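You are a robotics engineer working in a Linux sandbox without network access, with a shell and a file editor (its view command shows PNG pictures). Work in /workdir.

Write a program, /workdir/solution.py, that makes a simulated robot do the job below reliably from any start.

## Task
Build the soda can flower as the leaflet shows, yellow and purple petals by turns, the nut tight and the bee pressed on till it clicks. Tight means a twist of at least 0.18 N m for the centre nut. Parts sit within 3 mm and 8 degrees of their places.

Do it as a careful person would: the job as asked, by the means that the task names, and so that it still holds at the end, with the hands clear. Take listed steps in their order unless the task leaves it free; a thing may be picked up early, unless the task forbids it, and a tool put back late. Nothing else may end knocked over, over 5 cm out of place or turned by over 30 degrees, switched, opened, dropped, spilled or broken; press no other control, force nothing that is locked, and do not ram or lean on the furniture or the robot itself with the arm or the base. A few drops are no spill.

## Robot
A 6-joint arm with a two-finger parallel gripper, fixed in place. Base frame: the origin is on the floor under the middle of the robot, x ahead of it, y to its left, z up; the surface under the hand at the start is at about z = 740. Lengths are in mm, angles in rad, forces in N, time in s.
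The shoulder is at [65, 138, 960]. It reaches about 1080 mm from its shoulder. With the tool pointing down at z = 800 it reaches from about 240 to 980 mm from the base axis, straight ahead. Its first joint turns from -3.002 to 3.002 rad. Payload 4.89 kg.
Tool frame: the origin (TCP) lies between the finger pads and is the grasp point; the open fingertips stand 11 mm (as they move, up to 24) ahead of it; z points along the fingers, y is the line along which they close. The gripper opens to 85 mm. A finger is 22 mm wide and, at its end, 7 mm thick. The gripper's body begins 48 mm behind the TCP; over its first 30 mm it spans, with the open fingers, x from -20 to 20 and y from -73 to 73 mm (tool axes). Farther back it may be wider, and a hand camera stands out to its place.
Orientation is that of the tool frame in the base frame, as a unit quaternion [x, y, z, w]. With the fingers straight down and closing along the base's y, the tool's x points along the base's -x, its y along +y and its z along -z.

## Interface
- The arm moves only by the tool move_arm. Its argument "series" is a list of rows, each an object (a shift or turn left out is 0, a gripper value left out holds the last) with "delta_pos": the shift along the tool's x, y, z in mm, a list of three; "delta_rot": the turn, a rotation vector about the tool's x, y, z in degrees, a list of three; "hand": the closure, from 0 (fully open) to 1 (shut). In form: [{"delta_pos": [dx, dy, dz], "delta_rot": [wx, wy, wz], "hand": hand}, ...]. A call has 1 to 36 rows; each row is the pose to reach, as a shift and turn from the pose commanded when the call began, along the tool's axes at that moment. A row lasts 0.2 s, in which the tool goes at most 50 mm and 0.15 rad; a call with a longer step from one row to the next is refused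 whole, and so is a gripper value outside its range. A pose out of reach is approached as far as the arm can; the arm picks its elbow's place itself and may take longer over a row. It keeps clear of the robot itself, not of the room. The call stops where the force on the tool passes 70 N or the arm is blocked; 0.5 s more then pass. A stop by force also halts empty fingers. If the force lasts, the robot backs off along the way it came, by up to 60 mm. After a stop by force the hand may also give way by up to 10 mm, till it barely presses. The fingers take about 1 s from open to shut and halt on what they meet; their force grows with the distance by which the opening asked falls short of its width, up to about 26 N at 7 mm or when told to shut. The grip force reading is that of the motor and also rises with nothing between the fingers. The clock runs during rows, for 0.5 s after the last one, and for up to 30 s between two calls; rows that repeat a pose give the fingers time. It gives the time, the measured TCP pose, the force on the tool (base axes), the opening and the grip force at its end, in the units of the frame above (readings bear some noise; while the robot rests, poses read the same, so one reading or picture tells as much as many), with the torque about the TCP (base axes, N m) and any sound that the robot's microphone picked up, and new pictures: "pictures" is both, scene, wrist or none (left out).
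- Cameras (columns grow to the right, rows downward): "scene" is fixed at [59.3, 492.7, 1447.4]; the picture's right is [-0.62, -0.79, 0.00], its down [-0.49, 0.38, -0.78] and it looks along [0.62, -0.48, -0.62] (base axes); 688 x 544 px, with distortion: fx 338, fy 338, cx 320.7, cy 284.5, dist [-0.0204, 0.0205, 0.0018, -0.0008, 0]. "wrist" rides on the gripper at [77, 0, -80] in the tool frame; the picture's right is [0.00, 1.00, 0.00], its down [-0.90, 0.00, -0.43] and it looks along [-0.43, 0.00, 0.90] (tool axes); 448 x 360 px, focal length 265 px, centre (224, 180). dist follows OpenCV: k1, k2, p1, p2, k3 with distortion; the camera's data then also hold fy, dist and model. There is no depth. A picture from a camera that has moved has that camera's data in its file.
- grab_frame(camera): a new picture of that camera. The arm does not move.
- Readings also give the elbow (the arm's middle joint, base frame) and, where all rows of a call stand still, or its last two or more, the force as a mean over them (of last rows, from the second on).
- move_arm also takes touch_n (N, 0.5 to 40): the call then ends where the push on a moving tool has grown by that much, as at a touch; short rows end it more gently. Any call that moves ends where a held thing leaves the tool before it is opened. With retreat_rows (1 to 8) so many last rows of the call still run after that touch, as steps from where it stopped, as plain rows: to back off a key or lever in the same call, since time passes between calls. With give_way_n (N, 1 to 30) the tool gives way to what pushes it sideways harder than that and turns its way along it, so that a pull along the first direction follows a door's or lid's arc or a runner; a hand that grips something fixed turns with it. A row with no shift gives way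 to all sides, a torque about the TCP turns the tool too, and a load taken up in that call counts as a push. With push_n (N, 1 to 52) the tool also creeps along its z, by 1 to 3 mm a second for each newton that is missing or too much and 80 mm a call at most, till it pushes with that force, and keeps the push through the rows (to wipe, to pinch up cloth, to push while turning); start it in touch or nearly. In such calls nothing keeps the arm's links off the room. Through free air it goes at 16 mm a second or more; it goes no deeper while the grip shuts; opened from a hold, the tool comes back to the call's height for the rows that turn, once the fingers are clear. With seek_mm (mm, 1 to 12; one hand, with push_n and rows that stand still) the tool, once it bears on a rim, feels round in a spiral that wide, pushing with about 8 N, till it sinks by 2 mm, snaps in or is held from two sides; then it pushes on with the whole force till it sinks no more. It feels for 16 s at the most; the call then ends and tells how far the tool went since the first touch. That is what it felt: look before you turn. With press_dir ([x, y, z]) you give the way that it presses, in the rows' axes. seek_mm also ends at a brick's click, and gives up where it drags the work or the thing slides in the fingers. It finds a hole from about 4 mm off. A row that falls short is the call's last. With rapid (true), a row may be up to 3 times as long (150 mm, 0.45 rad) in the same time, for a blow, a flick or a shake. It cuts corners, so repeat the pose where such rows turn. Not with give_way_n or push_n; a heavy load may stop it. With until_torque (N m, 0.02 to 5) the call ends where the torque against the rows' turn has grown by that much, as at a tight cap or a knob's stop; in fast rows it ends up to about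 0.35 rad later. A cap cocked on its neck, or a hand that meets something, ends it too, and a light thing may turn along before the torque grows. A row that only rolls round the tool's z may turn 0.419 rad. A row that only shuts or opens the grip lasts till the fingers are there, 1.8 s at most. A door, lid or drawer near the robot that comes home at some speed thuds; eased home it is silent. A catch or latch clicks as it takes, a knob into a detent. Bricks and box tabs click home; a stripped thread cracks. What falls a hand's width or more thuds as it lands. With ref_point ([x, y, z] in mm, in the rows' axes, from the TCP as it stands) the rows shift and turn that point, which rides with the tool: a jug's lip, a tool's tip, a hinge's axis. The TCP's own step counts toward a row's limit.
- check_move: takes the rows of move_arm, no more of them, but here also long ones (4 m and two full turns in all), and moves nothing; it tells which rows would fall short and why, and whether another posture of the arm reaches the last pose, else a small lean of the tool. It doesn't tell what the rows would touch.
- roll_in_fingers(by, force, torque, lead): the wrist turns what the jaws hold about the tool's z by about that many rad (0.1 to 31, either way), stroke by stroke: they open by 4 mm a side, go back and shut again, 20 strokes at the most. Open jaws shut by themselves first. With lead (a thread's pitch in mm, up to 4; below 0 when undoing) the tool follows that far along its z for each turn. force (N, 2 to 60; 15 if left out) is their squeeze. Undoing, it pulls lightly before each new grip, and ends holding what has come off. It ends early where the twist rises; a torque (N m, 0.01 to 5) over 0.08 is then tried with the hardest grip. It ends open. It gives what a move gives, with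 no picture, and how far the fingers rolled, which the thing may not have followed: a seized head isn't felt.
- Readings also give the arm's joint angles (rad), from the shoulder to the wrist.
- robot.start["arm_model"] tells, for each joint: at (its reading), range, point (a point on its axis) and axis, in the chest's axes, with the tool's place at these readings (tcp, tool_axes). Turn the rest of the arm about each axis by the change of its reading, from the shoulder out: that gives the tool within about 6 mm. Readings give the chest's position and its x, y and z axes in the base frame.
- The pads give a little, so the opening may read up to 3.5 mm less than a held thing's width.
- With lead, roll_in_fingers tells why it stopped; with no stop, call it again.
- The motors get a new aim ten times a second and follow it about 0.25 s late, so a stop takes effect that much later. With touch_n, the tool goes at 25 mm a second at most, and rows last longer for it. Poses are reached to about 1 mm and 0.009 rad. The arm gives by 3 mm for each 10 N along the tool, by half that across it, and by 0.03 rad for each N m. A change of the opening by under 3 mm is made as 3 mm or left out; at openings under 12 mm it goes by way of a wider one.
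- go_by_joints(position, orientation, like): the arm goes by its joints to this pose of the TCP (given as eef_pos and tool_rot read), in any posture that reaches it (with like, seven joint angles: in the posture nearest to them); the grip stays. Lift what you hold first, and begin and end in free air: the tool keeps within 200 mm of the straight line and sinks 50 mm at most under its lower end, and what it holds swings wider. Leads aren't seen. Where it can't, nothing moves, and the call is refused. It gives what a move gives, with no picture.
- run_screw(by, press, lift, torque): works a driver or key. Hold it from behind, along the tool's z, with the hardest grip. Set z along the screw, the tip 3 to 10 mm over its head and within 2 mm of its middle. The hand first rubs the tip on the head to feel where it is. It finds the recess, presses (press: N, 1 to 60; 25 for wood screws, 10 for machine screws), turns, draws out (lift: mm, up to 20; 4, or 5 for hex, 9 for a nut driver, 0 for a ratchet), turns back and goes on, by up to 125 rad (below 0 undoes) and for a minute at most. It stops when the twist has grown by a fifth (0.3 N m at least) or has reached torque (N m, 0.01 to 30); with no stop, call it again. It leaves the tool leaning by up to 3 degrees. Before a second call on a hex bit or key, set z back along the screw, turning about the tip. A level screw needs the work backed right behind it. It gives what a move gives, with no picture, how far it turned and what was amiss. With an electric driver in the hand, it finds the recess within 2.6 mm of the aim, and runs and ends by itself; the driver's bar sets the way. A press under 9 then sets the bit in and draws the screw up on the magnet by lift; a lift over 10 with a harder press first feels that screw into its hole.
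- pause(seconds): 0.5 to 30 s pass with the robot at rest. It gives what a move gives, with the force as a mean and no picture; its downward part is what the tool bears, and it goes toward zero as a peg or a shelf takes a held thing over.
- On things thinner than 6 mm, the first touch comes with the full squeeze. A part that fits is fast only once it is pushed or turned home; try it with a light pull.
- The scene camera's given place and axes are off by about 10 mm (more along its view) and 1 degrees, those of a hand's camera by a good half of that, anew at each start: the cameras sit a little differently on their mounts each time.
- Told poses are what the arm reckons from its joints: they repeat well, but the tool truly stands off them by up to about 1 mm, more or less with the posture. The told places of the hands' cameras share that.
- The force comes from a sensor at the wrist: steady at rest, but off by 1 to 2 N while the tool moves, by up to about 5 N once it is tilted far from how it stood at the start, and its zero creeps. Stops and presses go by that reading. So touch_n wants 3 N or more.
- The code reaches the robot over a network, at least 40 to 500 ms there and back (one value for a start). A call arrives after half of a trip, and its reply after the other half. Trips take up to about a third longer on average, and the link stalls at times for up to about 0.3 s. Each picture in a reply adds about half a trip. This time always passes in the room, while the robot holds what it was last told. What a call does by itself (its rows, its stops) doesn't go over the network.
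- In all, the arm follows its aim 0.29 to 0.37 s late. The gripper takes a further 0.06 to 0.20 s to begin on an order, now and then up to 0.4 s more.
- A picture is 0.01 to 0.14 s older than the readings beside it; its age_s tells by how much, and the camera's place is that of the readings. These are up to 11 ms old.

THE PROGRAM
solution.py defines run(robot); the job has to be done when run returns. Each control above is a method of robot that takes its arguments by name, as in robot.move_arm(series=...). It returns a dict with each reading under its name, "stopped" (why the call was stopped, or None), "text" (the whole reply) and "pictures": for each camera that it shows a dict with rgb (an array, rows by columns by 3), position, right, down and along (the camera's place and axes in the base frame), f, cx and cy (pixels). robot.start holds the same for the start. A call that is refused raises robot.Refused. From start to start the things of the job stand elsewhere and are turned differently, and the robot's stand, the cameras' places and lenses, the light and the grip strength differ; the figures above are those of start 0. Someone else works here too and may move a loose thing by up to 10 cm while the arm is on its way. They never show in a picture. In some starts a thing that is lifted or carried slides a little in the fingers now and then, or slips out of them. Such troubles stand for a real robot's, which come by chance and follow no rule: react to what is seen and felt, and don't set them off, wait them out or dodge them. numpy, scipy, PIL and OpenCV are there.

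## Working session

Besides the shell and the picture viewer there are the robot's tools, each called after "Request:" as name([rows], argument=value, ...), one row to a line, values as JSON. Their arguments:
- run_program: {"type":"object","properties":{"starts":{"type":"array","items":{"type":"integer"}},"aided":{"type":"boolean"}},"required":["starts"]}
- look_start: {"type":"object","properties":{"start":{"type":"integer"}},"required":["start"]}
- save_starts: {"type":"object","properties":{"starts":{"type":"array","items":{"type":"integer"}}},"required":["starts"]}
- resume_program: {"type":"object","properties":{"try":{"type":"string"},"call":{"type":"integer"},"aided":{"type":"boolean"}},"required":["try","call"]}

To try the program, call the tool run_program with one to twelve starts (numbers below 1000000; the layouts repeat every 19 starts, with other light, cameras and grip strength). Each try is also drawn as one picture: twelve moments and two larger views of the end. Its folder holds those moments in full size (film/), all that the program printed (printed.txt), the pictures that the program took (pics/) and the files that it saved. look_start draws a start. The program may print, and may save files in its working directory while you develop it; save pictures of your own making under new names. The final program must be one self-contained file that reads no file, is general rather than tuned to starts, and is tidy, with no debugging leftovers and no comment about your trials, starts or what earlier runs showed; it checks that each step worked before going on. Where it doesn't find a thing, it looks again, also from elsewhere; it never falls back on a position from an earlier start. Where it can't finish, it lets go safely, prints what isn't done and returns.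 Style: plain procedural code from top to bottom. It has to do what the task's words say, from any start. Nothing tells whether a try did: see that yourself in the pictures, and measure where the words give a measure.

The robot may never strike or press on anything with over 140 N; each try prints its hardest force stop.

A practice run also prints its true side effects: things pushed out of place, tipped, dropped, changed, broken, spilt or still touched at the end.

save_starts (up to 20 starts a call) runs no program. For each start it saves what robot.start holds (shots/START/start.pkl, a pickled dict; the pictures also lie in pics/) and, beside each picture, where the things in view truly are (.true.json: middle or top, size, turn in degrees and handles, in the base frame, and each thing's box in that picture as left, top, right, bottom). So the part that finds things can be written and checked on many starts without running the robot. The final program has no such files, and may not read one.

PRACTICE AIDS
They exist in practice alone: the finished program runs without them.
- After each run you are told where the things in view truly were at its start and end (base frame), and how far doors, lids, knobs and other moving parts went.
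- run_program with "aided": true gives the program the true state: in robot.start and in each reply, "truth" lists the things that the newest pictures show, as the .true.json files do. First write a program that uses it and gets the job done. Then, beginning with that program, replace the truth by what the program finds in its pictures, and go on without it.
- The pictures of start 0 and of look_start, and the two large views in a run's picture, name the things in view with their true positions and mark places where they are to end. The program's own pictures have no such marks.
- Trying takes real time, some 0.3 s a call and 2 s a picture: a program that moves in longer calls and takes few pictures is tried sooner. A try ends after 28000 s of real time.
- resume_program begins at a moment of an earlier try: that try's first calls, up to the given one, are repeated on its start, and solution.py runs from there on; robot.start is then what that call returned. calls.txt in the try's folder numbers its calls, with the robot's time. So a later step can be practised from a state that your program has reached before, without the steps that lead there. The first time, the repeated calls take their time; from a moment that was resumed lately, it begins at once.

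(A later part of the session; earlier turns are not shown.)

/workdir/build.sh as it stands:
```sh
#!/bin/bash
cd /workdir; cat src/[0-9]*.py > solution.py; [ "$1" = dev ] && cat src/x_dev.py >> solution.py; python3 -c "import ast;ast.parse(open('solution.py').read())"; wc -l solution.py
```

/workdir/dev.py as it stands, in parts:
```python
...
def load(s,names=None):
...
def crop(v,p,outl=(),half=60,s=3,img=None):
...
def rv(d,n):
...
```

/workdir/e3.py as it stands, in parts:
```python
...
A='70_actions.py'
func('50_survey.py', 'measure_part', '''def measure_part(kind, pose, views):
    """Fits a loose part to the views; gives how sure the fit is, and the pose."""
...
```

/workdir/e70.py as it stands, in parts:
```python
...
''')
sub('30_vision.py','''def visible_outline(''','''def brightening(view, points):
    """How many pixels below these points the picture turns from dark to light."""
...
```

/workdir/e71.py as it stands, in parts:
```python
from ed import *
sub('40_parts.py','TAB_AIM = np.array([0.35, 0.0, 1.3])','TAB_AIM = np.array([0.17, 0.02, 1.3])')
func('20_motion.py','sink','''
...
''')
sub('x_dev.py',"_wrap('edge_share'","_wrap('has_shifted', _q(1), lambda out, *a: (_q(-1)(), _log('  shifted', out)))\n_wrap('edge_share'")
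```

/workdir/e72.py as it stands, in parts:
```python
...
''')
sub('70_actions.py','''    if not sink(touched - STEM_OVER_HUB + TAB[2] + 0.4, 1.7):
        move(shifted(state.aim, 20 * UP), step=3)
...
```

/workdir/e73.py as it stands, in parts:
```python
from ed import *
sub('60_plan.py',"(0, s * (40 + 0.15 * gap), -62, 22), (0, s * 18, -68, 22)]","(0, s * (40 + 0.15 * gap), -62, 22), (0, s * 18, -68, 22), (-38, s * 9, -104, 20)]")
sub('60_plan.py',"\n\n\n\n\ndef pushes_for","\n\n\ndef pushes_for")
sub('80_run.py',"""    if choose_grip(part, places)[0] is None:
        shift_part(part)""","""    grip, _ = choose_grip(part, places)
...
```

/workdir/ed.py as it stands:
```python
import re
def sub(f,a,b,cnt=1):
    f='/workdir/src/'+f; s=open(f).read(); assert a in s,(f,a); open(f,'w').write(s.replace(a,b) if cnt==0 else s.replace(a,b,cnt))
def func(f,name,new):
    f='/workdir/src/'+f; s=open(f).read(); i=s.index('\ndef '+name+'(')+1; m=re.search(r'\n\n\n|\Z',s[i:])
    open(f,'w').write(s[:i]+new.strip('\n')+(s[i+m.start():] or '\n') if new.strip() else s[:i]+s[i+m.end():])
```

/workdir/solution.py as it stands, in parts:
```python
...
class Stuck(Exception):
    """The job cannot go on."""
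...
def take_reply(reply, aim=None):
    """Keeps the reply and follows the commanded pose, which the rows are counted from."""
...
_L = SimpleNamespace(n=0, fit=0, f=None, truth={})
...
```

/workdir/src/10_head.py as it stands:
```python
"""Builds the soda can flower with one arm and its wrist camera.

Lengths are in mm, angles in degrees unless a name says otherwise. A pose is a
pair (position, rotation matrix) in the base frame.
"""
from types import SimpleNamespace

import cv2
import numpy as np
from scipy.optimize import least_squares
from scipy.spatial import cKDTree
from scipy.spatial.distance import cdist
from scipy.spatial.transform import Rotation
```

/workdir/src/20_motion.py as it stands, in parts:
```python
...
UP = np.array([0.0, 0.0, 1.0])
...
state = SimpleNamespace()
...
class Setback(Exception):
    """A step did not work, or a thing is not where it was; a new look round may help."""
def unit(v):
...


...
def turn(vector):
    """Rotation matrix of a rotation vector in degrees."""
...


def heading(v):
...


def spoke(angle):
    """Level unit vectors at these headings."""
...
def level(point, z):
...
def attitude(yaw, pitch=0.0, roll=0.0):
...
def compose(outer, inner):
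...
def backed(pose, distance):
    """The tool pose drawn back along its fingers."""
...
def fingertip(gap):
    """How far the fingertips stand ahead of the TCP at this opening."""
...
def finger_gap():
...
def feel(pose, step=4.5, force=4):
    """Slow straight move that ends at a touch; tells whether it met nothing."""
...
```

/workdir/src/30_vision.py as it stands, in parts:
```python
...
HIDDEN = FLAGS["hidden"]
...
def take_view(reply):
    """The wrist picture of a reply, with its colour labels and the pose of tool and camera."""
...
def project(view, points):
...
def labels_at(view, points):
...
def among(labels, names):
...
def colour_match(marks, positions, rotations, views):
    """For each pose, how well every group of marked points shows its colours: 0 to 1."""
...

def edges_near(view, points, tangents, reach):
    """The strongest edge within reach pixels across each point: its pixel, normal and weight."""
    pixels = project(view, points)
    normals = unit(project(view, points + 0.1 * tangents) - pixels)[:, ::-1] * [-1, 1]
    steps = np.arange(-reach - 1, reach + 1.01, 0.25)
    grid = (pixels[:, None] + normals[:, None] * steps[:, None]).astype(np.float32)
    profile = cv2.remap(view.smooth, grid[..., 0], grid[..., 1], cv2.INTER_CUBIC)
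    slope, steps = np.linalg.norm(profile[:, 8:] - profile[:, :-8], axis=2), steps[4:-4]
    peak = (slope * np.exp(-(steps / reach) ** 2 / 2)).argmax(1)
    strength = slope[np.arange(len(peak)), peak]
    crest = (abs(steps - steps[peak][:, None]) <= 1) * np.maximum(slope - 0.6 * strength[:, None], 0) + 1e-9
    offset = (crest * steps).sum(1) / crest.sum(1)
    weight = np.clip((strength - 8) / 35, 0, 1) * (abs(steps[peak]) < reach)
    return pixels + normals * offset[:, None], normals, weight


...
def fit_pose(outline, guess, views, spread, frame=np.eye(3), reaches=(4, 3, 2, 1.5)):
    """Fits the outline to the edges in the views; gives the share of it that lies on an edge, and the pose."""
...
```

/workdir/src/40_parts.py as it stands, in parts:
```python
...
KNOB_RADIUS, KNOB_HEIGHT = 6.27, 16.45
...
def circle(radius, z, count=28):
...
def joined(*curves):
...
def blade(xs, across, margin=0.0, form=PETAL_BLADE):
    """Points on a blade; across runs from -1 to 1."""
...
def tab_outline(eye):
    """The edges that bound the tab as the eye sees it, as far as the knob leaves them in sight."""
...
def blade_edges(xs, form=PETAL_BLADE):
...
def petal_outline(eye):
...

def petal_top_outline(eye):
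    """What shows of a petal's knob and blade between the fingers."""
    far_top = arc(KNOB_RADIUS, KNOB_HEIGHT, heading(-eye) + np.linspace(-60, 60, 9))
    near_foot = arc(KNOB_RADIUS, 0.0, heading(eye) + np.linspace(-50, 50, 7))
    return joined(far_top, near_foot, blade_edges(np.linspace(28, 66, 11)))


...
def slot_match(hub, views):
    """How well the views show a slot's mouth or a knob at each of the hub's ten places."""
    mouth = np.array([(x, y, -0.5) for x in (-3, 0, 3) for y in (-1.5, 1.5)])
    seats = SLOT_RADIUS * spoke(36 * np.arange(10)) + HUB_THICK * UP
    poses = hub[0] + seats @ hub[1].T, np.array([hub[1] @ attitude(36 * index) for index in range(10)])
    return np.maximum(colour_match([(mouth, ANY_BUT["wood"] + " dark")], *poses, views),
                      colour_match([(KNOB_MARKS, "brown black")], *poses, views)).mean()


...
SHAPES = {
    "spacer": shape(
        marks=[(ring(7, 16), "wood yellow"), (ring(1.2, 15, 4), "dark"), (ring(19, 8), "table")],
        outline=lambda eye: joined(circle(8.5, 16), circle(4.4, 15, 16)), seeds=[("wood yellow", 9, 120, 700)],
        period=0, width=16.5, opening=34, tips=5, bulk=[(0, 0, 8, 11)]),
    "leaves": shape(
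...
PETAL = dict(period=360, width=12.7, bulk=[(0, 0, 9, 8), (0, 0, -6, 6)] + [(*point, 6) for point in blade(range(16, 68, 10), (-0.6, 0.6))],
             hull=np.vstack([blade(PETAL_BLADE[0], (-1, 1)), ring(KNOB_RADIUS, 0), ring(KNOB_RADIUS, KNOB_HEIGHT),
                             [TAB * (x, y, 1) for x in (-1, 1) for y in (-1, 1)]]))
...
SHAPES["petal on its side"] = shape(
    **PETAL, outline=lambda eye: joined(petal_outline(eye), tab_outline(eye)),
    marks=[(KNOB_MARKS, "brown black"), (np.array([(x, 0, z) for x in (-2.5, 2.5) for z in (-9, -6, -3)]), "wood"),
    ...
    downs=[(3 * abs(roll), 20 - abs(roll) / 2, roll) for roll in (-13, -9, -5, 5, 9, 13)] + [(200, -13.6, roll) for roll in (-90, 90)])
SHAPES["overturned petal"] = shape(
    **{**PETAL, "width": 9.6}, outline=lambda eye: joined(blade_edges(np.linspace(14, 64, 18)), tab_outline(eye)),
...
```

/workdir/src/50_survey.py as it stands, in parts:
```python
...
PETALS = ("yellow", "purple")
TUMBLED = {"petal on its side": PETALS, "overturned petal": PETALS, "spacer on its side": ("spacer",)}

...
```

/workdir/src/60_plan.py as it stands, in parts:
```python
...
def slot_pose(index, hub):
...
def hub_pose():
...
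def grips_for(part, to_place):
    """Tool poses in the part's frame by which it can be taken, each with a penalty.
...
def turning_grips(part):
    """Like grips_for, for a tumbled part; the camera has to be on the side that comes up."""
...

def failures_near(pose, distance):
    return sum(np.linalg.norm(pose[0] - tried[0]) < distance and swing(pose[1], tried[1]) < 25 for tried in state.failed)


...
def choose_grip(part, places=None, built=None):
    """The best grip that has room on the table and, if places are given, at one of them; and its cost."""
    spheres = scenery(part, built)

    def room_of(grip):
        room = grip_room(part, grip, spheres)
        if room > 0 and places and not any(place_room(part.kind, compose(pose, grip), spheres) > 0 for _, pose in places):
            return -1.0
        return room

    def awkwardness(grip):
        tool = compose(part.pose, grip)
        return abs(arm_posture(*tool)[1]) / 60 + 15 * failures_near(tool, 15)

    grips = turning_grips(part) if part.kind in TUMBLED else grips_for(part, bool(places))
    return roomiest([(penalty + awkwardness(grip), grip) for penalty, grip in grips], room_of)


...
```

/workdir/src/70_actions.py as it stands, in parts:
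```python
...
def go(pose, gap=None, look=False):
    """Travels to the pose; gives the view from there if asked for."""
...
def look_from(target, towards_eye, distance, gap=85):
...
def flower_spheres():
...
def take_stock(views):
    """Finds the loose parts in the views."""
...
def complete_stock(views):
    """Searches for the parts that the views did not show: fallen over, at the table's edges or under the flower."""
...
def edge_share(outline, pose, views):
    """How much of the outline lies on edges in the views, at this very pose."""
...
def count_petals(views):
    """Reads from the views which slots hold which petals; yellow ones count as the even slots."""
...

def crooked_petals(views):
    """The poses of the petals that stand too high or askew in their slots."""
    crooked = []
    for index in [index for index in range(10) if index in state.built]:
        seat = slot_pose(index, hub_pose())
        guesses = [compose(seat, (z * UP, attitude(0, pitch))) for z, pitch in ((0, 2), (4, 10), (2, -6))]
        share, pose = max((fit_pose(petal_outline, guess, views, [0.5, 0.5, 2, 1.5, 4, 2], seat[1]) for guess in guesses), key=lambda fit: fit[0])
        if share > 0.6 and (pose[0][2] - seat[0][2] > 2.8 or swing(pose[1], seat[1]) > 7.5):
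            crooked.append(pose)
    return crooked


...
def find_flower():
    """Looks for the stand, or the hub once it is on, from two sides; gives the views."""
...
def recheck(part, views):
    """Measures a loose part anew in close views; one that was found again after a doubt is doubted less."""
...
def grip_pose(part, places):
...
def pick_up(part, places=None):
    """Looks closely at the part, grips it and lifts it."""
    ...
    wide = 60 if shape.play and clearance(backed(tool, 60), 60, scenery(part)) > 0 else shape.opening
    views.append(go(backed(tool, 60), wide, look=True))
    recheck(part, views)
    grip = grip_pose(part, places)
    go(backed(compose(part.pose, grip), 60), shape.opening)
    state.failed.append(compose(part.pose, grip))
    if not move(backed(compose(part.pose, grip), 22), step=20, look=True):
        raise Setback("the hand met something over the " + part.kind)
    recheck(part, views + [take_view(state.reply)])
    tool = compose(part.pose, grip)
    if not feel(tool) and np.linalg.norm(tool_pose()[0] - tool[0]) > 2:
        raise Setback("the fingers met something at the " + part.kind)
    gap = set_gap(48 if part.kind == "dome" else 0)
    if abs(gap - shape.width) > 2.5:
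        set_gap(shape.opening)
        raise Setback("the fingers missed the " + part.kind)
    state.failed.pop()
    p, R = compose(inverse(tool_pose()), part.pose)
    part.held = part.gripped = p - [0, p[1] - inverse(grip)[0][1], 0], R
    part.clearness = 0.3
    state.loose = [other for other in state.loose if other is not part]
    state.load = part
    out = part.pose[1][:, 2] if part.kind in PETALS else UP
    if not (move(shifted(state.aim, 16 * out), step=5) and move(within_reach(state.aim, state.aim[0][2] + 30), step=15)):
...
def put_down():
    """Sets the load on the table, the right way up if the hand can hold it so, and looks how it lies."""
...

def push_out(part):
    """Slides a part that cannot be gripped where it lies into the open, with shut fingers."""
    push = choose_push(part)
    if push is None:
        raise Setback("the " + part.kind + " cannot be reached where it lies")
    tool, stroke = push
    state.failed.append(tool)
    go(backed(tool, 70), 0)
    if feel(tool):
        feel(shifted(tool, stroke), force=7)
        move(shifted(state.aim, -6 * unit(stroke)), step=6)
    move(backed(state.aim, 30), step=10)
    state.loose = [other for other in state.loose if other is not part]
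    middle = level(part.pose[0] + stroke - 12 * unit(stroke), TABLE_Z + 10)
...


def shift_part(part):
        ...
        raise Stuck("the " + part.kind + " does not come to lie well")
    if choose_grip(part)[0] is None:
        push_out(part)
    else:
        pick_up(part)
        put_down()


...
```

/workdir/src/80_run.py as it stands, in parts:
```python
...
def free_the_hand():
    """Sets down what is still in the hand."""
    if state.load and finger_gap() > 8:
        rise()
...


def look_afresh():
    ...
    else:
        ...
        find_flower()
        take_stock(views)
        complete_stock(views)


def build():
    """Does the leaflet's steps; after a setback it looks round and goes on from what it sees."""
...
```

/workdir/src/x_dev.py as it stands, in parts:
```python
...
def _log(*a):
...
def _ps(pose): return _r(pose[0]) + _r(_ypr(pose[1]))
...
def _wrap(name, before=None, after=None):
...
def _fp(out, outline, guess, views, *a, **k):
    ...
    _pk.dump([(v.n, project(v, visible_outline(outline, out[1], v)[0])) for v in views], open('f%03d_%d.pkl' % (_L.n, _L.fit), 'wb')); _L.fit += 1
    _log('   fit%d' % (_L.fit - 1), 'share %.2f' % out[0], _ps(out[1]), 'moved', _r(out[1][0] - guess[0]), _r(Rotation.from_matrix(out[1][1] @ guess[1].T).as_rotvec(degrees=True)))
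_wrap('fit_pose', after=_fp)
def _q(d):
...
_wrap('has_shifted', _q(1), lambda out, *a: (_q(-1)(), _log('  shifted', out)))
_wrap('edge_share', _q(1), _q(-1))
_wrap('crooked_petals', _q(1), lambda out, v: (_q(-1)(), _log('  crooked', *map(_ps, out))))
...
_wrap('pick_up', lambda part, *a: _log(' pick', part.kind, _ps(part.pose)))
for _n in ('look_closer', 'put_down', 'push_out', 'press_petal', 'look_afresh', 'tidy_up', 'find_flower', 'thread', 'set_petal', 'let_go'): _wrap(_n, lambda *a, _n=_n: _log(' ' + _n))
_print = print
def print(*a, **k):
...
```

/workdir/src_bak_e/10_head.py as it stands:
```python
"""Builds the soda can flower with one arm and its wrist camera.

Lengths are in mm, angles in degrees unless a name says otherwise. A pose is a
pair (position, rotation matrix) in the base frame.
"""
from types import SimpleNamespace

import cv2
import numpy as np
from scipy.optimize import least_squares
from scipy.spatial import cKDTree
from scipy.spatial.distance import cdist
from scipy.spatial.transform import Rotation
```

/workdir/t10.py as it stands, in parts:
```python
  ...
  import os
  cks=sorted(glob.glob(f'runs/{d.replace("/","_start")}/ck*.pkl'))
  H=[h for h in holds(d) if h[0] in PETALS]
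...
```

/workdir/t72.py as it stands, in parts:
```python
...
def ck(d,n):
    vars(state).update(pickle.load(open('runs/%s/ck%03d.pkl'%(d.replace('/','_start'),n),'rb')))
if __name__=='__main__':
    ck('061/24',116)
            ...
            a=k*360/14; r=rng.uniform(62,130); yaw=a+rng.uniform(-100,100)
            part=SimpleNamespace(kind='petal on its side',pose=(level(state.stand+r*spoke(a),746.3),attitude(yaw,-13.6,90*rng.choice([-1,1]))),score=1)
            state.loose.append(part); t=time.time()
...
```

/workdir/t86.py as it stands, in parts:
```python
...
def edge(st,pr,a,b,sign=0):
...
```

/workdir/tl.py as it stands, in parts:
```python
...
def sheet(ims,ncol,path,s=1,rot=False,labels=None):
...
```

View /workdir/v/a.png

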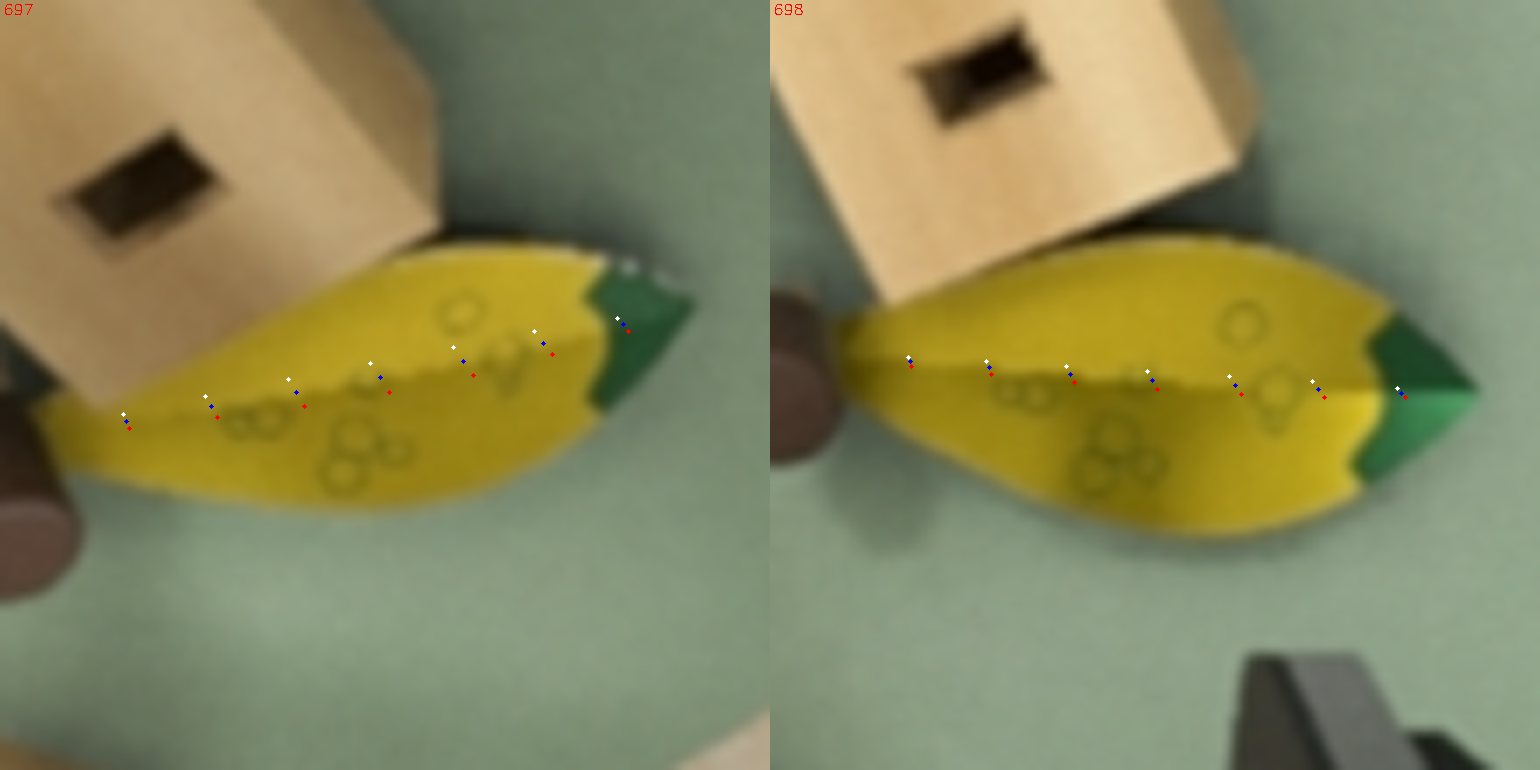

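```bash
cd /workdir && cat t72.py | head -12; cat > e74.py <<'EOF'
from ed import *
sub('10_head.py','from scipy.optimize','from scipy.ndimage import gaussian_filter\nfrom scipy.optimize')
sub('30_vision.py','''def edges_near(''','''def edge_match(curve, positions, rotations, views):
    """For each pose, how well edges near the curve run along it; directions are complex numbers, squared to drop their sense."""
    score = np.zeros(len(positions))
    for view in views:
        across = ((cv2.Sobel(view.smooth, -1, 1, 0) + 1j * cv2.Sobel(view.smooth, -1, 0, 1)) ** 2).sum(2)
        across = gaussian_filter(across / (abs(across) + 80 ** 2) * (view.labels != HIDDEN), 2)
        here, ahead = (project(view, points @ rotations.transpose(0, 2, 1) + positions[:, None]) @ [1, 1j]
                       for points in (curve[0], curve[0] + curve[1]))
        found = across[(here.imag + 0.5).astype(int).clip(0, len(across) - 1), (here.real + 0.5).astype(int).clip(0, len(across.T) - 1)]
        score -= (found * np.exp(-2j * np.angle(ahead - here))).real.mean(1)
    return score / len(views)


def edges_near(''')
EOF
python3 e74.py; cat > t94.py <<'EOF'
from dev import *
def load_ck(d,n):
    f=sorted(g for g in glob.glob(f'runs/{d.replace("/","_start")}/ck*.pkl') if int(re.search(r'ck(\d+)',g).group(1))>=n)
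    vars(state).update(pickle.load(open(min(f,key=lambda g:int(re.search(r'ck(\d+)',g).group(1))),'rb')))
def cover(view,spheres):
    view=SimpleNamespace(**{**vars(view),'labels':view.labels.copy()})
    for sphere in spheres:
        depth=(sphere[:3]-view.eye)@view.axes[:,2]
        if depth>40: cv2.circle(view.labels,[int(v+.5) for v in project(view,sphere[:3])],int(view.f*sphere[3]/depth+.5),HIDDEN,-1)
    return view
def stray(views,dbg=True):
    hub=hub_pose()
    known=[(*compose(slot_pose(i,hub),(z*UP,np.eye(3)))[0],7.5) for i in range(10) if i in state.built for z in (3,9,15)]
    if 'nut' in state.built: known+=[(*(hub[0]+z*UP),17) for z in (32,38)]
    masked=[cover(v,np.array(known)) for v in views]
    spots=np.array([hub[0]+(x,y,z) for x in range(-66,67,2) for y in range(-66,67,2) for z in range(20,42,2) if 14<np.hypot(x,y)<66])
    ball=np.vstack([np.eye(3),-np.eye(3),[0*UP]])*4.5
    sc=sum(among(labels_at(v,spots[:,None]+ball),'brown black').mean(1)+0.4*(labels_at(v,spots[:,None]+ball)==HIDDEN).mean(1) for v in masked)/len(views)
    turns=np.array([attitude(y,p,s*r) for y in range(0,360,6) for p in range(-36,20,8) for r in range(30,151,20) for s in (-1,1)])
    out=[]
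    for _ in range(3):
        k=sc.argmax(); near=np.linalg.norm(spots-spots[k],axis=1); spot=spots[(near<8)&(sc>sc[k]-0.08)].mean(0); s0=sc[k]; sc=sc*(near>10)
        P=spot-turns[:,:,2]*8.2
        e=edge_match(blade_edges(np.arange(16,66,5.)),P,turns,views)
        fits=[fit_pose(SHAPES['petal on its side'].outline,(P[i],turns[i]),views,[2,2,2,5,5,5]) for i in np.argsort(-e)[:30]]
        sh,pose=max(fits,key=lambda f:f[0]); out.append((sh,pose))
        if dbg: print('  seed',(spot-hub[0]).round(0),'%.2f'%s0,'edge %.2f'%e.max(),'share %.2f'%sh,(pose[0]-hub[0]).round(1),Rotation.from_matrix(pose[1]).as_euler('ZYX',degrees=True).round(0),np.round(sorted([f[0] for f in fits])[::-1][:8:2],2))
    return max(out,key=lambda f:f[0])
CASES=[('062/59',(439,440)),('062/64',(624,625)),('062/74',(387,388)),('061/0',(526,527)),('037/4',(231,232)),('035/55',(347,348)),('062/57',(858,859)),('062/60',None)]
if __name__=='__main__':
    ims=[];lab=[]
    for d,ns in CASES[:-1]:
        try: load_ck(d,ns[-1])
        except Exception as e: print(d,'no ck'); continue
        V=[rv(d,n) for n in ns]; state.load=None; print(d,[i for i in range(10) if i in state.built]); t=time.time(); sh,pose=stray(V); print('  %.1fs'%(time.time()-t))
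        for v in V: ims.append(crop(v,pose[0]+pose[1]@[25,0,8],[(SHAPES['petal on its side'].outline,pose)],65,3,v.rgb)); lab.append(d+' %.2f'%sh)
    sheet(ims,4,'v/a.png',1,False,lab)
EOF
python3 t94.py
```

```text
from dev import *
import time
def ck(d,n):
    vars(state).update(pickle.load(open('runs/%s/ck%03d.pkl'%(d.replace('/','_start'),n),'rb')))
if __name__=='__main__':
    ck('061/24',116)
    part=[p for p in state.loose if p.kind=='leaves'][0]; print(part.pose[0],choose_grip(part))
    t=time.time(); r=choose_push(part); print(r and (r[0][0].round(),r[0][1][:,2].round(2),r[1].round()),time.time()-t)
    for d,n in (('061/53',706),('061/8',576)):
        ck(d,max(int(f[-7:-4]) for f in glob.glob('runs/%s/ck*.pkl'%d.replace('/','_start')) if int(f[-7:-4])<=n)); print(state.stand,len(state.built))
        rng=np.random.default_rng(0)
        for k in range(14):
062/59 [0, 4, 6, 8]
  seed [-37.  24.  25.] 1.00 edge 0.36 share 0.78 [-42.8  30.1  21.4] [-145.  -23.  -90.] [0.78 0.64 0.62 0.6 ]
  seed [-32.  26.  20.] 1.00 edge 0.22 share 0.50 [-31.6  21.8  14.2] [-124.  -19.   32.] [0.5  0.44 0.41 0.4 ]
  seed [-41.  19.  35.] 0.80 edge 0.29 share 0.42 [-47.2  23.5  31.3] [-133.   -0.  -72.] [0.42 0.41 0.4  0.39]
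  1.8s
062/64 [1, 2, 3, 4, 5, 6, 7, 8, 9]
  seed [31.  0. 24.] 0.87 edge 0.40 share 0.69 [33.6 10.3 24.2] [-17. -22.  91.] [0.69 0.68 0.62 0.61]
  seed [34.  9. 22.] 0.84 edge 0.39 share 0.64 [36.6 14.7 21.7] [-25.  -6.  75.] [0.64 0.61 0.59 0.58]
  seed [-5. 30. 22.] 0.81 edge 0.30 share 0.50 [ 0.7 27.2 25.9] [  61.   -4. -150.] [0.5  0.47 0.43 0.42]
  1.8s
062/74 [2, 4, 7]
  seed [23. 11. 22.] 0.86 edge 0.30 share 0.63 [28.6 14.3 22.4] [-84. -22. 108.] [0.63 0.59 0.59 0.59]
  seed [12. 17. 22.] 0.79 edge 0.26 share 0.50 [18.6 17.5 28.5] [-73.  -7. 134.] [0.5  0.47 0.46 0.46]
  seed [ 5. 24. 39.] 0.71 edge 0.26 share 0.46 [11.8 24.8 43.6] [-71.  -2. 128.] [0.46 0.43 0.42 0.41]
  1.8s
061/0 [0, 2, 8]
  seed [ -9. -30.  26.] 1.00 edge 0.26 share 0.51 [-14.  -36.7  33.8] [ 94. -32. 146.] [0.51 0.44 0.39 0.38]
  seed [ -4. -26.  21.] 1.00 edge 0.26 share 0.50 [  1.9 -21.7  10.7] [ 93. -31. -33.] [0.5  0.47 0.45 0.43]
  seed [-12. -25.  35.] 0.86 edge 0.24 share 0.43 [-14.9 -27.6  44.7] [ -37.   15. -149.] [0.43 0.42 0.4  0.39]
  1.8s
037/4 [0, 4, 6]
  seed [24. 21. 34.] 0.87 edge 0.37 share 0.74 [31.9 19.2 24.7] [ 33. -29. -21.] [0.74 0.64 0.6  0.57]
  seed [30. 16. 23.] 0.70 edge 0.39 share 0.61 [34.5 17.1 20.8] [ 38. -32. -23.] [0.61 0.51 0.49 0.48]
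  seed [30. 26. 24.] 0.61 edge 0.41 share 0.60 [34.3 23.3 19.6] [ 15. -25. -30.] [0.6  0.58 0.55 0.53]
  1.9s
035/55 [4, 5, 6, 8, 9]
  seed [ 3. 21. 29.] 1.00 edge 0.22 share 0.59 [ 8.6 26.4 28.5] [-18. -14.  91.] [0.59 0.53 0.52 0.48]
  seed [ 9. 23. 22.] 1.00 edge 0.29 share 0.75 [12.8 29.9 21.5] [-18. -16.  91.] [0.75 0.67 0.64 0.62]
  seed [ 2. 21. 38.] 0.93 edge 0.21 share 0.55 [ 5.4 24.9 35.8] [-14. -22.  72.] [0.55 0.48 0.45 0.43]
  1.8s
062/57 [6, 7, 8]
  seed [ 9. 37. 33.] 1.00 edge 0.35 share 0.54 [15.3 40.4 27.3] [-104.   12.   34.] [0.54 0.5  0.48 0.47]
  seed [ 6. 32. 40.] 0.93 edge 0.21 share 0.48 [ 8.5 27.5 44.1] [  18.  -13. -129.] [0.48 0.45 0.45 0.44]
  seed [-12. -30.  21.] 0.81 edge 0.29 share 0.47 [ -5.2 -28.2  27.9] [-80.  -1. 154.] [0.47 0.45 0.42 0.41]
  1.9s
```

View /workdir/v/a.png

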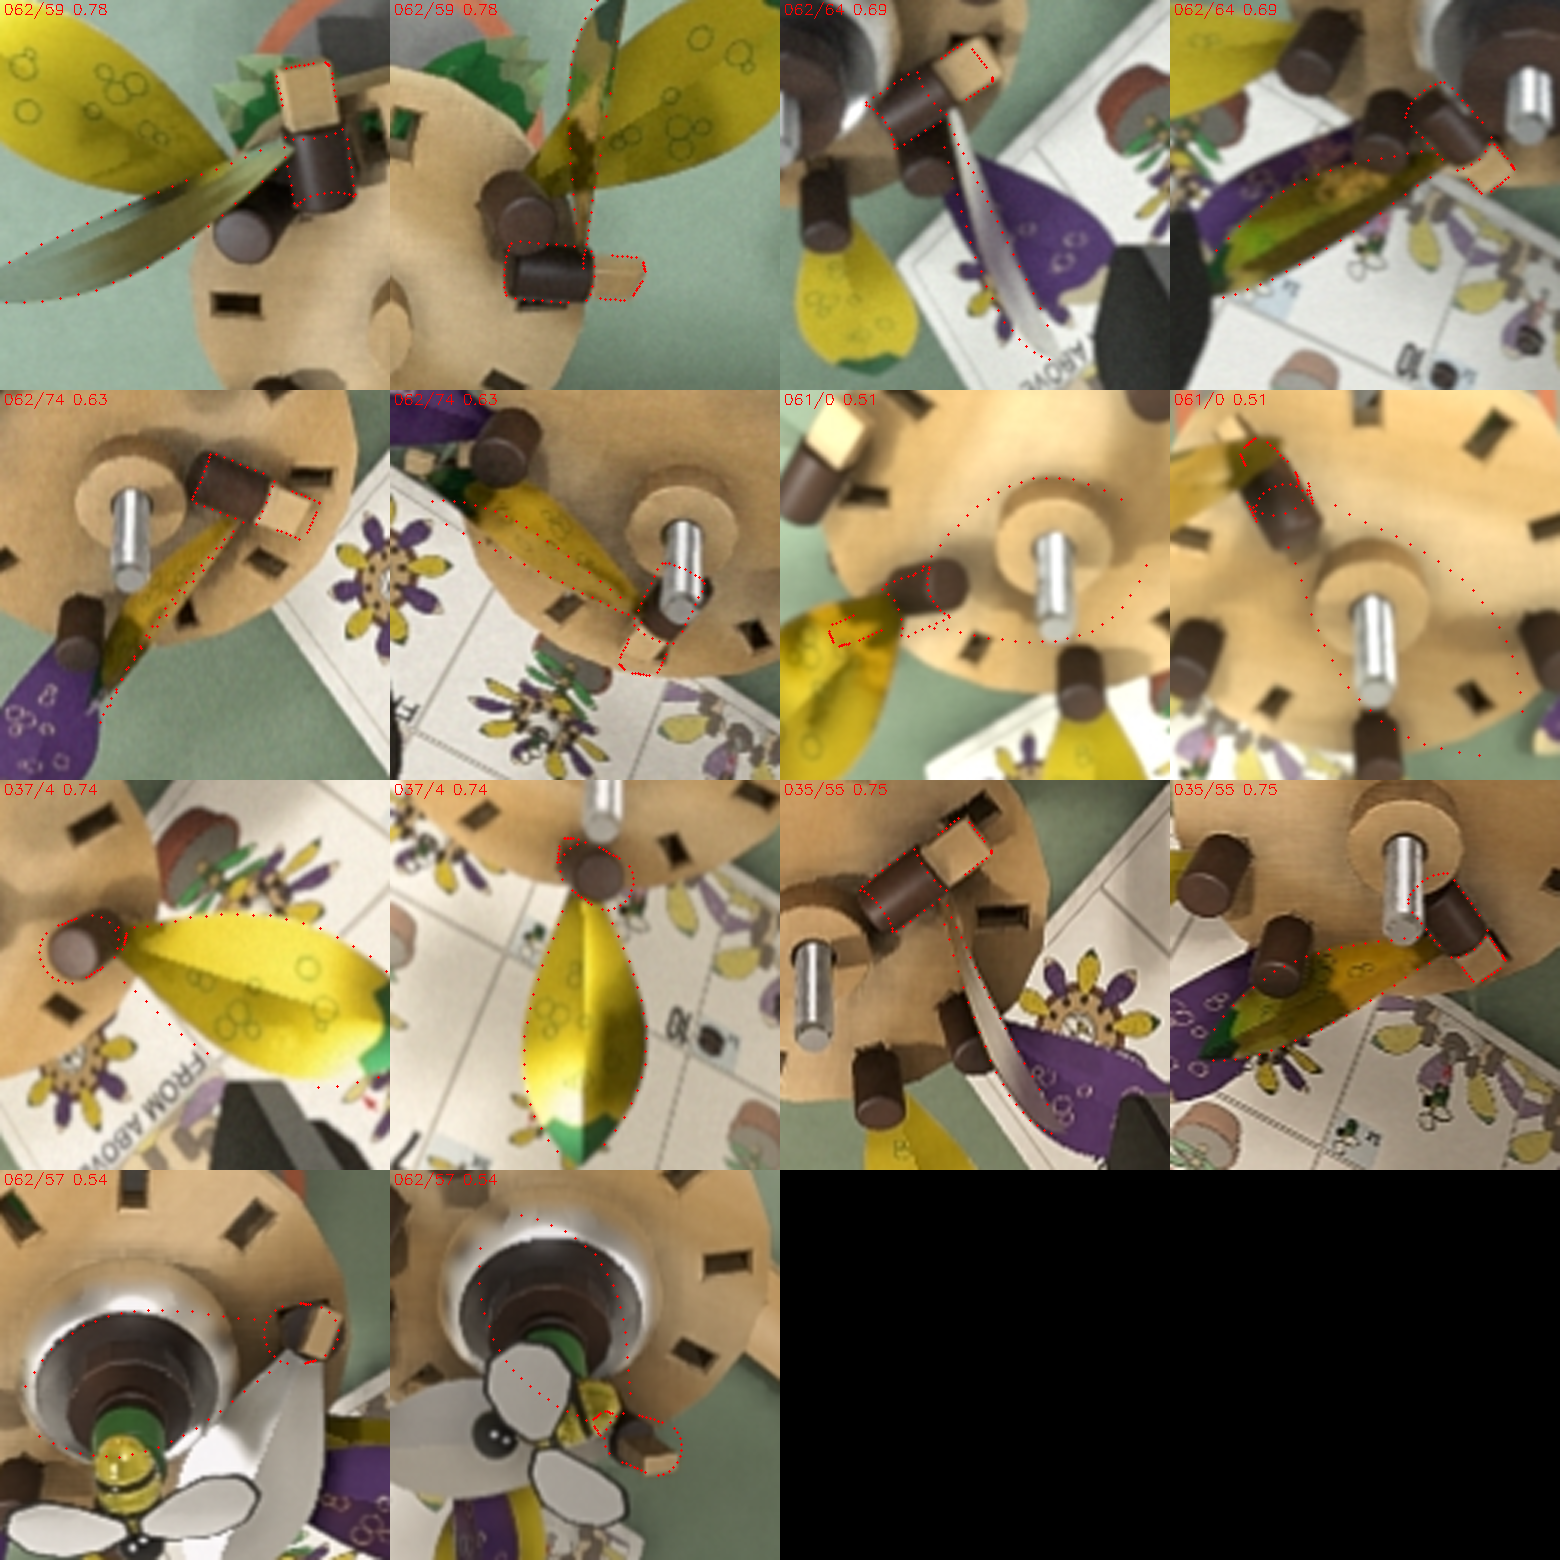

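```bash
cd /workdir && cat > e75.py <<'EOF'
from ed import *
# shapes
sub('40_parts.py','''def petal_top_outline(''','''def whole_petal_outline(eye):
    return joined(petal_outline(eye), tab_outline(eye))


def petal_top_outline(''')
sub('40_parts.py','outline=lambda eye: joined(petal_outline(eye), tab_outline(eye)),','outline=whole_petal_outline,')
sub('40_parts.py','''SHAPES["overturned petal"] = shape(''','''SHAPES["petal on edge"] = shape(
    **{**PETAL, "width": 2.0}, outline=whole_petal_outline, seeds=[], opening=15, downs=[(0, -13.6, roll) for roll in (-90, 90)])
SHAPES["overturned petal"] = shape(''')
sub('50_survey.py','TUMBLED = {"petal on its side": PETALS, ','TUMBLED = {"petal on its side": PETALS, "petal on edge": PETALS, ')
# grips
sub('60_plan.py','''def failures_near(''','''def blade_grips(part):
    """Like grips_for, by the upper half of a blade that stands on edge."""
    side, grips = np.sign(part.pose[1][2, 1]), []
    normal = unit(np.array([-0.2, -0.2 * side, 1.0]))
    for x in (42, 34, 50):
        for lean in (0, -15, 15, -30, 30, -50, 50):
            z = turn(lean * normal) @ unit(np.array([0, -side, -0.2]))
            tip = blade([x], [side])[0] + 9 * z
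            grips += [((abs(x - 42) + abs(lean)) / 3, (tip - fingertip(0) * z, np.column_stack([np.cross(y, z), y, z]))) for y in (normal, -normal)]
    return grips


def failures_near(''')
sub('60_plan.py','''    grips = turning_grips(part) if part.kind in TUMBLED else grips_for(part, bool(places))
''','''    if part.kind in TUMBLED:
        grips = blade_grips(part) if part.kind == "petal on edge" else turning_grips(part)
    else:
        grips = grips_for(part, bool(places))
''')
# looking
sub('70_actions.py','''def crooked_petals(''','''def stray_petal(views):
    """The pose of a petal that lies on the flower, if the views show one: first its knob is sought, then its blade."""
    spheres = flower_spheres()
    spots = hub_pose()[0] + np.array([(x, y, z) for x in range(-64, 65, 2) for y in range(-64, 65, 2) for z in range(20, 43, 2)])
    spots = spots[(cdist(spots, spheres[:, :3]) - spheres[:, 3]).min(1) > 2.5]
    browns = colour_match([(4.5 * np.vstack([np.eye(3), -np.eye(3)]), "brown black")], spots, np.eye(3)[None], views)
    turns = np.array([attitude(yaw, pitch, roll) for yaw in range(0, 360, 6) for pitch in range(-62, 25, 8) for roll in range(-170, 180, 20)])
    fits = [(0, None)]
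    while len(fits) < 100 and browns.max() > 0.6:
        distances = np.linalg.norm(spots - spots[browns.argmax()], axis=1)
        feet = spots[(distances < 8) & (browns > browns.max() - 0.1)].mean(0) - KNOB_HEIGHT / 2 * turns[:, :, 2]
        likely = np.argsort(-edge_match(blade_edges(np.arange(16, 66, 5.0)), feet, turns, views))[:33]
        fits += [fit_pose(whole_petal_outline, (feet[index], turns[index]), views, [2, 2, 2, 5, 5, 5]) for index in likely]
        browns = browns * (distances > 8)
    share, pose = max(fits, key=lambda fit: fit[0])
    return pose if share > 0.5 else None


def crooked_petals(''')
sub('70_actions.py','''    recheck(part, views + [take_view(state.reply)])
    tool = compose(part.pose, grip)
    if not feel(tool)''','''    recheck(part, views + [take_view(state.reply)])
    take_hold(part, grip)


def take_hold(part, grip):
    """Comes down on the part from just above, grips it and lifts it."""
    shape, tool = SHAPES[part.kind], compose(part.pose, grip)
    if not feel(tool)''')
sub('70_actions.py','if abs(gap - shape.width) > 2.5:','if gap < 0.5 or abs(gap - shape.width) > 2.5:')
sub('70_actions.py','''def push_out(''','''def lift_away(petal):
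    """Takes a petal from a cramped place and sets it down in the open."""
    shape, grip = SHAPES[petal.kind], grip_pose(petal, None)
    state.failed.append(compose(petal.pose, grip))
    view = go(backed(compose(petal.pose, grip), 40), shape.opening, look=True)
    if edge_share(shape.outline, petal.pose, [view]) < 0.25:
        raise Setback("the petal is not where it was")
    take_hold(petal, grip)
    put_down()


def clear_flower():
    """Looks at the flower from all round, and takes off any petal that has jumped out of its slot and lies on it."""
    for _ in range(5):
        views = find_flower()
        views += [view for side in (110, 180, -110, 0)
                  for view in look_from(level(state.stand, 900), UP - 0.6 * spoke(heading(state.stand) + side), 180)]
        count_petals(views)
        pose = stray_petal(views)
        if pose is None:
            return
        lift_away(SimpleNamespace(kind=PETALS[0] if pose[1][2, 2] > 0.55 else "petal on edge", pose=pose))


def push_out(''')
sub('70_actions.py','''    if choose_grip(part)[0] is None:
        push_out(part)
    else:
        pick_up(part)
        put_down()
''','''    if choose_grip(part)[0]:
        pick_up(part)
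        put_down()
        return
    if part.kind == "petal on its side":
        part.kind = "petal on edge"
    if choose_grip(part)[0]:
        lift_away(part)
    else:
        push_out(part)
''')
sub('80_run.py','if state.load and finger_gap() > 8:','if state.load and finger_gap() > SHAPES[state.load.kind].width / 2:')
sub('80_run.py','''        take_stock(views)
        complete_stock(views)
''','''        take_stock(views)
        if "hub" in state.built and any(map(is_missing, PETALS)):
            clear_flower()
        complete_stock(views)
''')
sub('x_dev.py',"_wrap('edge_share'","_wrap('stray_petal', _q(1), lambda out, *a: (_q(-1)(), _log('  stray', out and _ps(out))))\n_wrap('edge_share'")
sub('x_dev.py',"'push_out', ","'push_out', 'lift_away', 'clear_flower', ")
EOF
python3 e75.py; cat src/x_res4.py
```

```text
def brief(r):
    P = [t for t in r.get('truth', []) if 'petal' in t['name'] and apart(t['centre'], state.stand) < 100 and t['centre'][2] > 780 and not 903 < t['centre'][2] < 915 or 'petal' in t['name'] and t['tilt'] > 60]
    return "".join("X" if not 889 < t["centre"][2] < 903 else "o" if t["centre"][2] == 894 and 4 <= t["tilt"] <= 6 else "i" if t["centre"][2] == 895 and t["tilt"] <= 2 else "~" for t in P) + ''.join(' %d/%d' % (t['yaw'], t['tilt']) for t in r.get('truth', []) if 'hub' in t['name'])
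def pic():
    run_poses([state.aim], look=True); return state.reply
_set = set_petal
def set_petal(part):
    n = sum(i in state.built for i in range(10))
    if n not in _L.skip:
        index, seat = best_place(places_for(part.kind), 0, imbalance)
        show_load(shifted(seat, 55 * seat[1][:, 0] + 62 * UP))
        views, across = [], seat[1][:, 1]
        for shift in (45 * UP + 22 * across, 45 * UP - 22 * across, 32 * UP):
            views = line_up(shifted(slot_pose(index, hub_pose()), shift), views)
        hub = hub_pose(); _print('n', n, end=': ')
        for k in range(_L.count):
            seat = slot_pose(index, (hub[0], hub[1] @ attitude(np.degrees((0.9 + 0.55 * k) * (-1) ** n / 44))))
            h = 13.5 + hover(holding_at(shifted(seat, 13.5 * UP)), part.held[0] + part.held[1] @ TAB_END, 0.25)
            sink(h - 1.2, 9)
            run_poses([shifted(state.aim, s * (h - 1.2) * UP) for s in (.3, .6, .85, 1, 1)])
            b = brief(pic()); _print(b, end=' | ')
            if 'X' in b: state.load = None; raise Stuck('lost')
        _print()
        move(shifted(state.aim, 30 * UP))
    _set(part)
    b = brief(state.reply); _print('real', n + 1, b)
    if 'X' in b: raise Stuck('lost')
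def _run(robot):
    q = open('/workdir/queue.txt').read().split('\n'); open('/workdir/queue.txt', 'w').write('\n'.join(q[1:]))
    ck, _L.skip, _L.count = eval(q[0])
    vars(state).update(_pk.load(open('/workdir/runs/' + ck, 'rb')))
    state.robot = robot
    take_reply(robot.pause(seconds=0.5))
    try:
        while next_step()[1] in PETALS: do_step(*next_step())
    except (Stuck, Setback) as e: _print(e)
```

```bash
cd /workdir && python3 - <<'EOF'
from ed import *
sub('80_run.py','''        if "hub" in state.built and any(map(is_missing, PETALS)):
            clear_flower()
        complete_stock(views)
''','''        complete_stock(views)
        if "hub" in state.built and any(map(is_missing, PETALS)):
            clear_flower()
''')
EOF
cat > src/x_res6.py <<'EOF'

_build, _do = build, do_step
def do_step(name, kind):
    _L.steps -= 1
    if _L.steps < 0: raise Stuck('enough')
    _do(name, kind)
def build():
    q = open('/workdir/queue.txt').read().split('\n'); open('/workdir/queue.txt', 'w').write('\n'.join(q[1:]))
    ck, _L.steps, quick = eval(q[0])
    vars(state).update(_pk.load(open('/workdir/runs/' + ck, 'rb')))
    take_reply(state.robot.pause(seconds=0.5))
    if quick: clear_flower()
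    if _L.steps: _build()
EOF
ls runs/062_start59/ck4* runs/062_start74/ck38* runs/062_start64/ck62*; head -3 runs/062_start59/calls.txt; grep -n "^ *440\b\|^ *44[01] " runs/062_start59/calls.txt | cut -c1-150; grep "#440 " runs/062_start59/log.txt
./build.sh dev && cat src/x_res6.py >> solution.py; printf "('062_start59/ck440.pkl',0,1)\n('062_start74/ck388.pkl',0,1)\n" > queue.txt
```

```text
runs/062_start59/ck401.pkl
runs/062_start59/ck440.pkl
runs/062_start74/ck388.pkl
1 1.3 s move_arm
2 2.6 s move_arm
3 4.5 s move_arm
440:440 873.0 s move_arm
441:441 874.5 s move_arm
    #440 873s move  (760.2 -187.1 985.1) (40 -6 -0) F (0.4 -0.7 -0.4) g 85.3 PIC 
2087 solution.pyls: cannot access 'runs/062_start64/ck62*': No such file or directory
```

Request:
resume_program(try="062_start59", call=440)

```text
start 59: the program ran to its end; ended at 998 s after 39 calls; force stops 0; side effects: none; picture: runs/065_start59/film.png
truly, at the start (base frame, mm): stem stand middle [771.0, -178.0, 837.0], turned -82.0 degrees; bamboo spacer middle [863.0, -432.0, 748.0], turned 68.0 degrees; collar with leaves middle [888.0, -79.0, 747.0], turned -99.0 degrees; bamboo spacer middle [838.0, -315.0, 748.0], turned -13.0 degrees; collar with leaves middle [912.0, -382.0, 747.0], turned -82.0 degrees; bamboo spacer middle [773.0, -316.0, 748.0], turned 135.0 degrees; five-pointed calyx middle [858.0, -569.0, 748.0], turned 60.0 degrees; slotted hub middle [746.0, -416.0, 753.0], turned -103.0 degrees; can bottom dome middle [549.0, -221.0, 748.0], turned 59.0 degrees; yellow petal middle [568.0, 217.0, 743.0], turned -178.0 degrees; yellow petal middle [704.0, 147.0, 761.0], turned 0.0 degrees; yellow petal middle [485.0, 71.0, 743.0], turned -166.0 degrees; yellow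 petal middle [704.0, 63.0, 761.0], turned 0.0 degrees; yellow petal middle [553.0, -103.0, 743.0], turned 179.0 degrees; purple petal middle [812.0, 219.0, 757.0], turned -25.0 degrees; purple petal middle [852.0, 169.0, 761.0], turned -1.0 degrees
truly, at the end (base frame, mm): stem stand middle [771.0, -178.0, 837.0], turned -82.0 degrees; collar with leaves middle [770.0, -178.0, 814.0], turned -7.0 degrees; collar with leaves middle [770.0, -178.0, 842.0], turned -7.0 degrees; slotted hub middle [771.0, -178.0, 892.0], turned -81.0 degrees; can bottom dome middle [549.0, -221.0, 748.0], turned 59.0 degrees; yellow petal middle [735.0, -245.0, 894.0], turned -118.0 degrees; yellow petal middle [824.0, -232.0, 894.0], turned -45.0 degrees; yellow petal middle [488.0, -477.0, 754.0], turned 40.0 degrees; yellow petal middle [525.0, -616.0, 743.0], turned -39.0 degrees; yellow petal middle [695.0, -166.0, 894.0], turned 171.0 degrees; purple petal middle [812.0, 219.0, 757.0], turned -25.0 degrees; purple petal middle [852.0, 169.0, 761.0], turned -1.0 degrees; purple petal middle [852.0, 127.0, 761.0], turned -1.0 degrees; purple petal middle [851.0, 85.0, 761.0], turned -1.0 degrees; purple petal middle [443.0, -192.0, 743.0], turned -19.0 degrees; centre nut middle [516.0, -357.0, 747.0], turned -19.0 degrees
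^^^^^^^^^^^^^^^^^^^^^^^^^^^^^^^^^^^^^^^^^^^^^^^^^^^^^^^^^^^^^^^^^^^^^^^^^^^^
  File "solution.py", line 2034, in g
    out = f(*a, **k)
  File "solution.py", line 1643, in lift_away
    put_down()
    ~~~~~~~~^^
  File "solution.py", line 2034, in g
    out = f(*a, **k)
  File "solution.py", line 1632, in put_down
    find_again(level(middle, TABLE_Z + 10), heading(-middle), 60)
    ~~~~~~~~~~^^^^^^^^^^^^^^^^^^^^^^^^^^^^^^^^^^^^^^^^^^^^^^^^^^^
  File "solution.py", line 1616, in find_again
    raise Setback("a part is not where it was left")
<run_path>.Setback: a part is not where it was left

calls 39 time 998.1
```

Request:
resume_program(try="062_start74", call=388)

```text
start 74: the program ran to its end; ended at 889 s after 33 calls; force stops 0; side effects: none; picture: runs/066_start74/film.png
truly, at the start (base frame, mm): stem stand middle [761.0, -118.0, 837.0], turned -96.0 degrees; bamboo spacer middle [564.0, -151.0, 748.0], turned 55.0 degrees; collar with leaves middle [847.0, -355.0, 747.0], turned -93.0 degrees; bamboo spacer middle [866.0, -252.0, 748.0], turned -101.0 degrees; collar with leaves middle [950.0, -380.0, 747.0], turned 13.0 degrees; bamboo spacer middle [562.0, -376.0, 748.0], turned 145.0 degrees; five-pointed calyx middle [558.0, -285.0, 748.0], turned 177.0 degrees; slotted hub middle [738.0, -313.0, 753.0], turned 77.0 degrees; can bottom dome middle [655.0, -484.0, 748.0], turned -72.0 degrees; yellow petal middle [704.0, 239.0, 761.0], turned 0.0 degrees; yellow petal middle [704.0, 197.0, 761.0], turned 0.0 degrees; yellow petal middle [475.0, 35.0, 743.0], turned 146.0 degrees; yellow petal middle [604.0, 57.0, 743.0], turned -174.0 degrees; yellow petal middle [720.0, 44.0, 752.0], turned 145.0 degrees; purple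 petal middle [839.0, 240.0, 761.0], turned -3.0 degrees; purple petal middle [837.0, 199.0, 761.0], turned -3.0 degrees
truly, at the end (base frame, mm): stem stand middle [761.0, -118.0, 837.0], turned -96.0 degrees; collar with leaves middle [761.0, -118.0, 814.0], turned -8.0 degrees; collar with leaves middle [761.0, -118.0, 842.0], turned -2.0 degrees; slotted hub middle [761.0, -117.0, 892.0], turned 132.0 degrees; can bottom dome middle [655.0, -484.0, 748.0], turned -72.0 degrees; yellow petal middle [689.0, -187.0, 773.0], turned -26.0 degrees; yellow petal middle [508.0, -496.0, 754.0], turned -142.0 degrees; yellow petal middle [710.0, -59.0, 892.0], turned 134.0 degrees; purple petal middle [839.0, 240.0, 761.0], turned -3.0 degrees; purple petal middle [837.0, 198.0, 761.0], turned -3.0 degrees; purple petal middle [834.0, 157.0, 761.0], turned -3.0 degrees; purple petal middle [882.0, -113.0, 762.0], turned 67.0 degrees; purple petal middle [527.0, 194.0, 743.0], turned 20.0 degrees; centre nut middle [608.0, -43.0, 747.0], turned -112.0 degrees; bee cap middle [796.0, -491.0, 754.0], turned 2.0 degrees; petal holder middle [672.0, 155.0, 750.0], turned -90.0 degrees
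py", line 1626, in put_down
    go(holding_at(shifted(pose, 40 * UP)))
    ~~^^^^^^^^^^^^^^^^^^^^^^^^^^^^^^^^^^^^
  File "solution.py", line 1213, in go
    if not travel(pose, gap, look):
           ~~~~~~^^^^^^^^^^^^^^^^^
  File "solution.py", line 987, in travel
    return best_room > min(wanted, 0) - 3 and run_poses(poses, gap=gap, look=look)
                                              ~~~~~~~~~^^^^^^^^^^^^^^^^^^^^^^^^^^^
  File "solution.py", line 177, in run_poses
    raise Setback("the " + kind + " slipped out of the fingers")
<run_path>.Setback: the yellow slipped out of the fingers

calls 33 time 888.8
```

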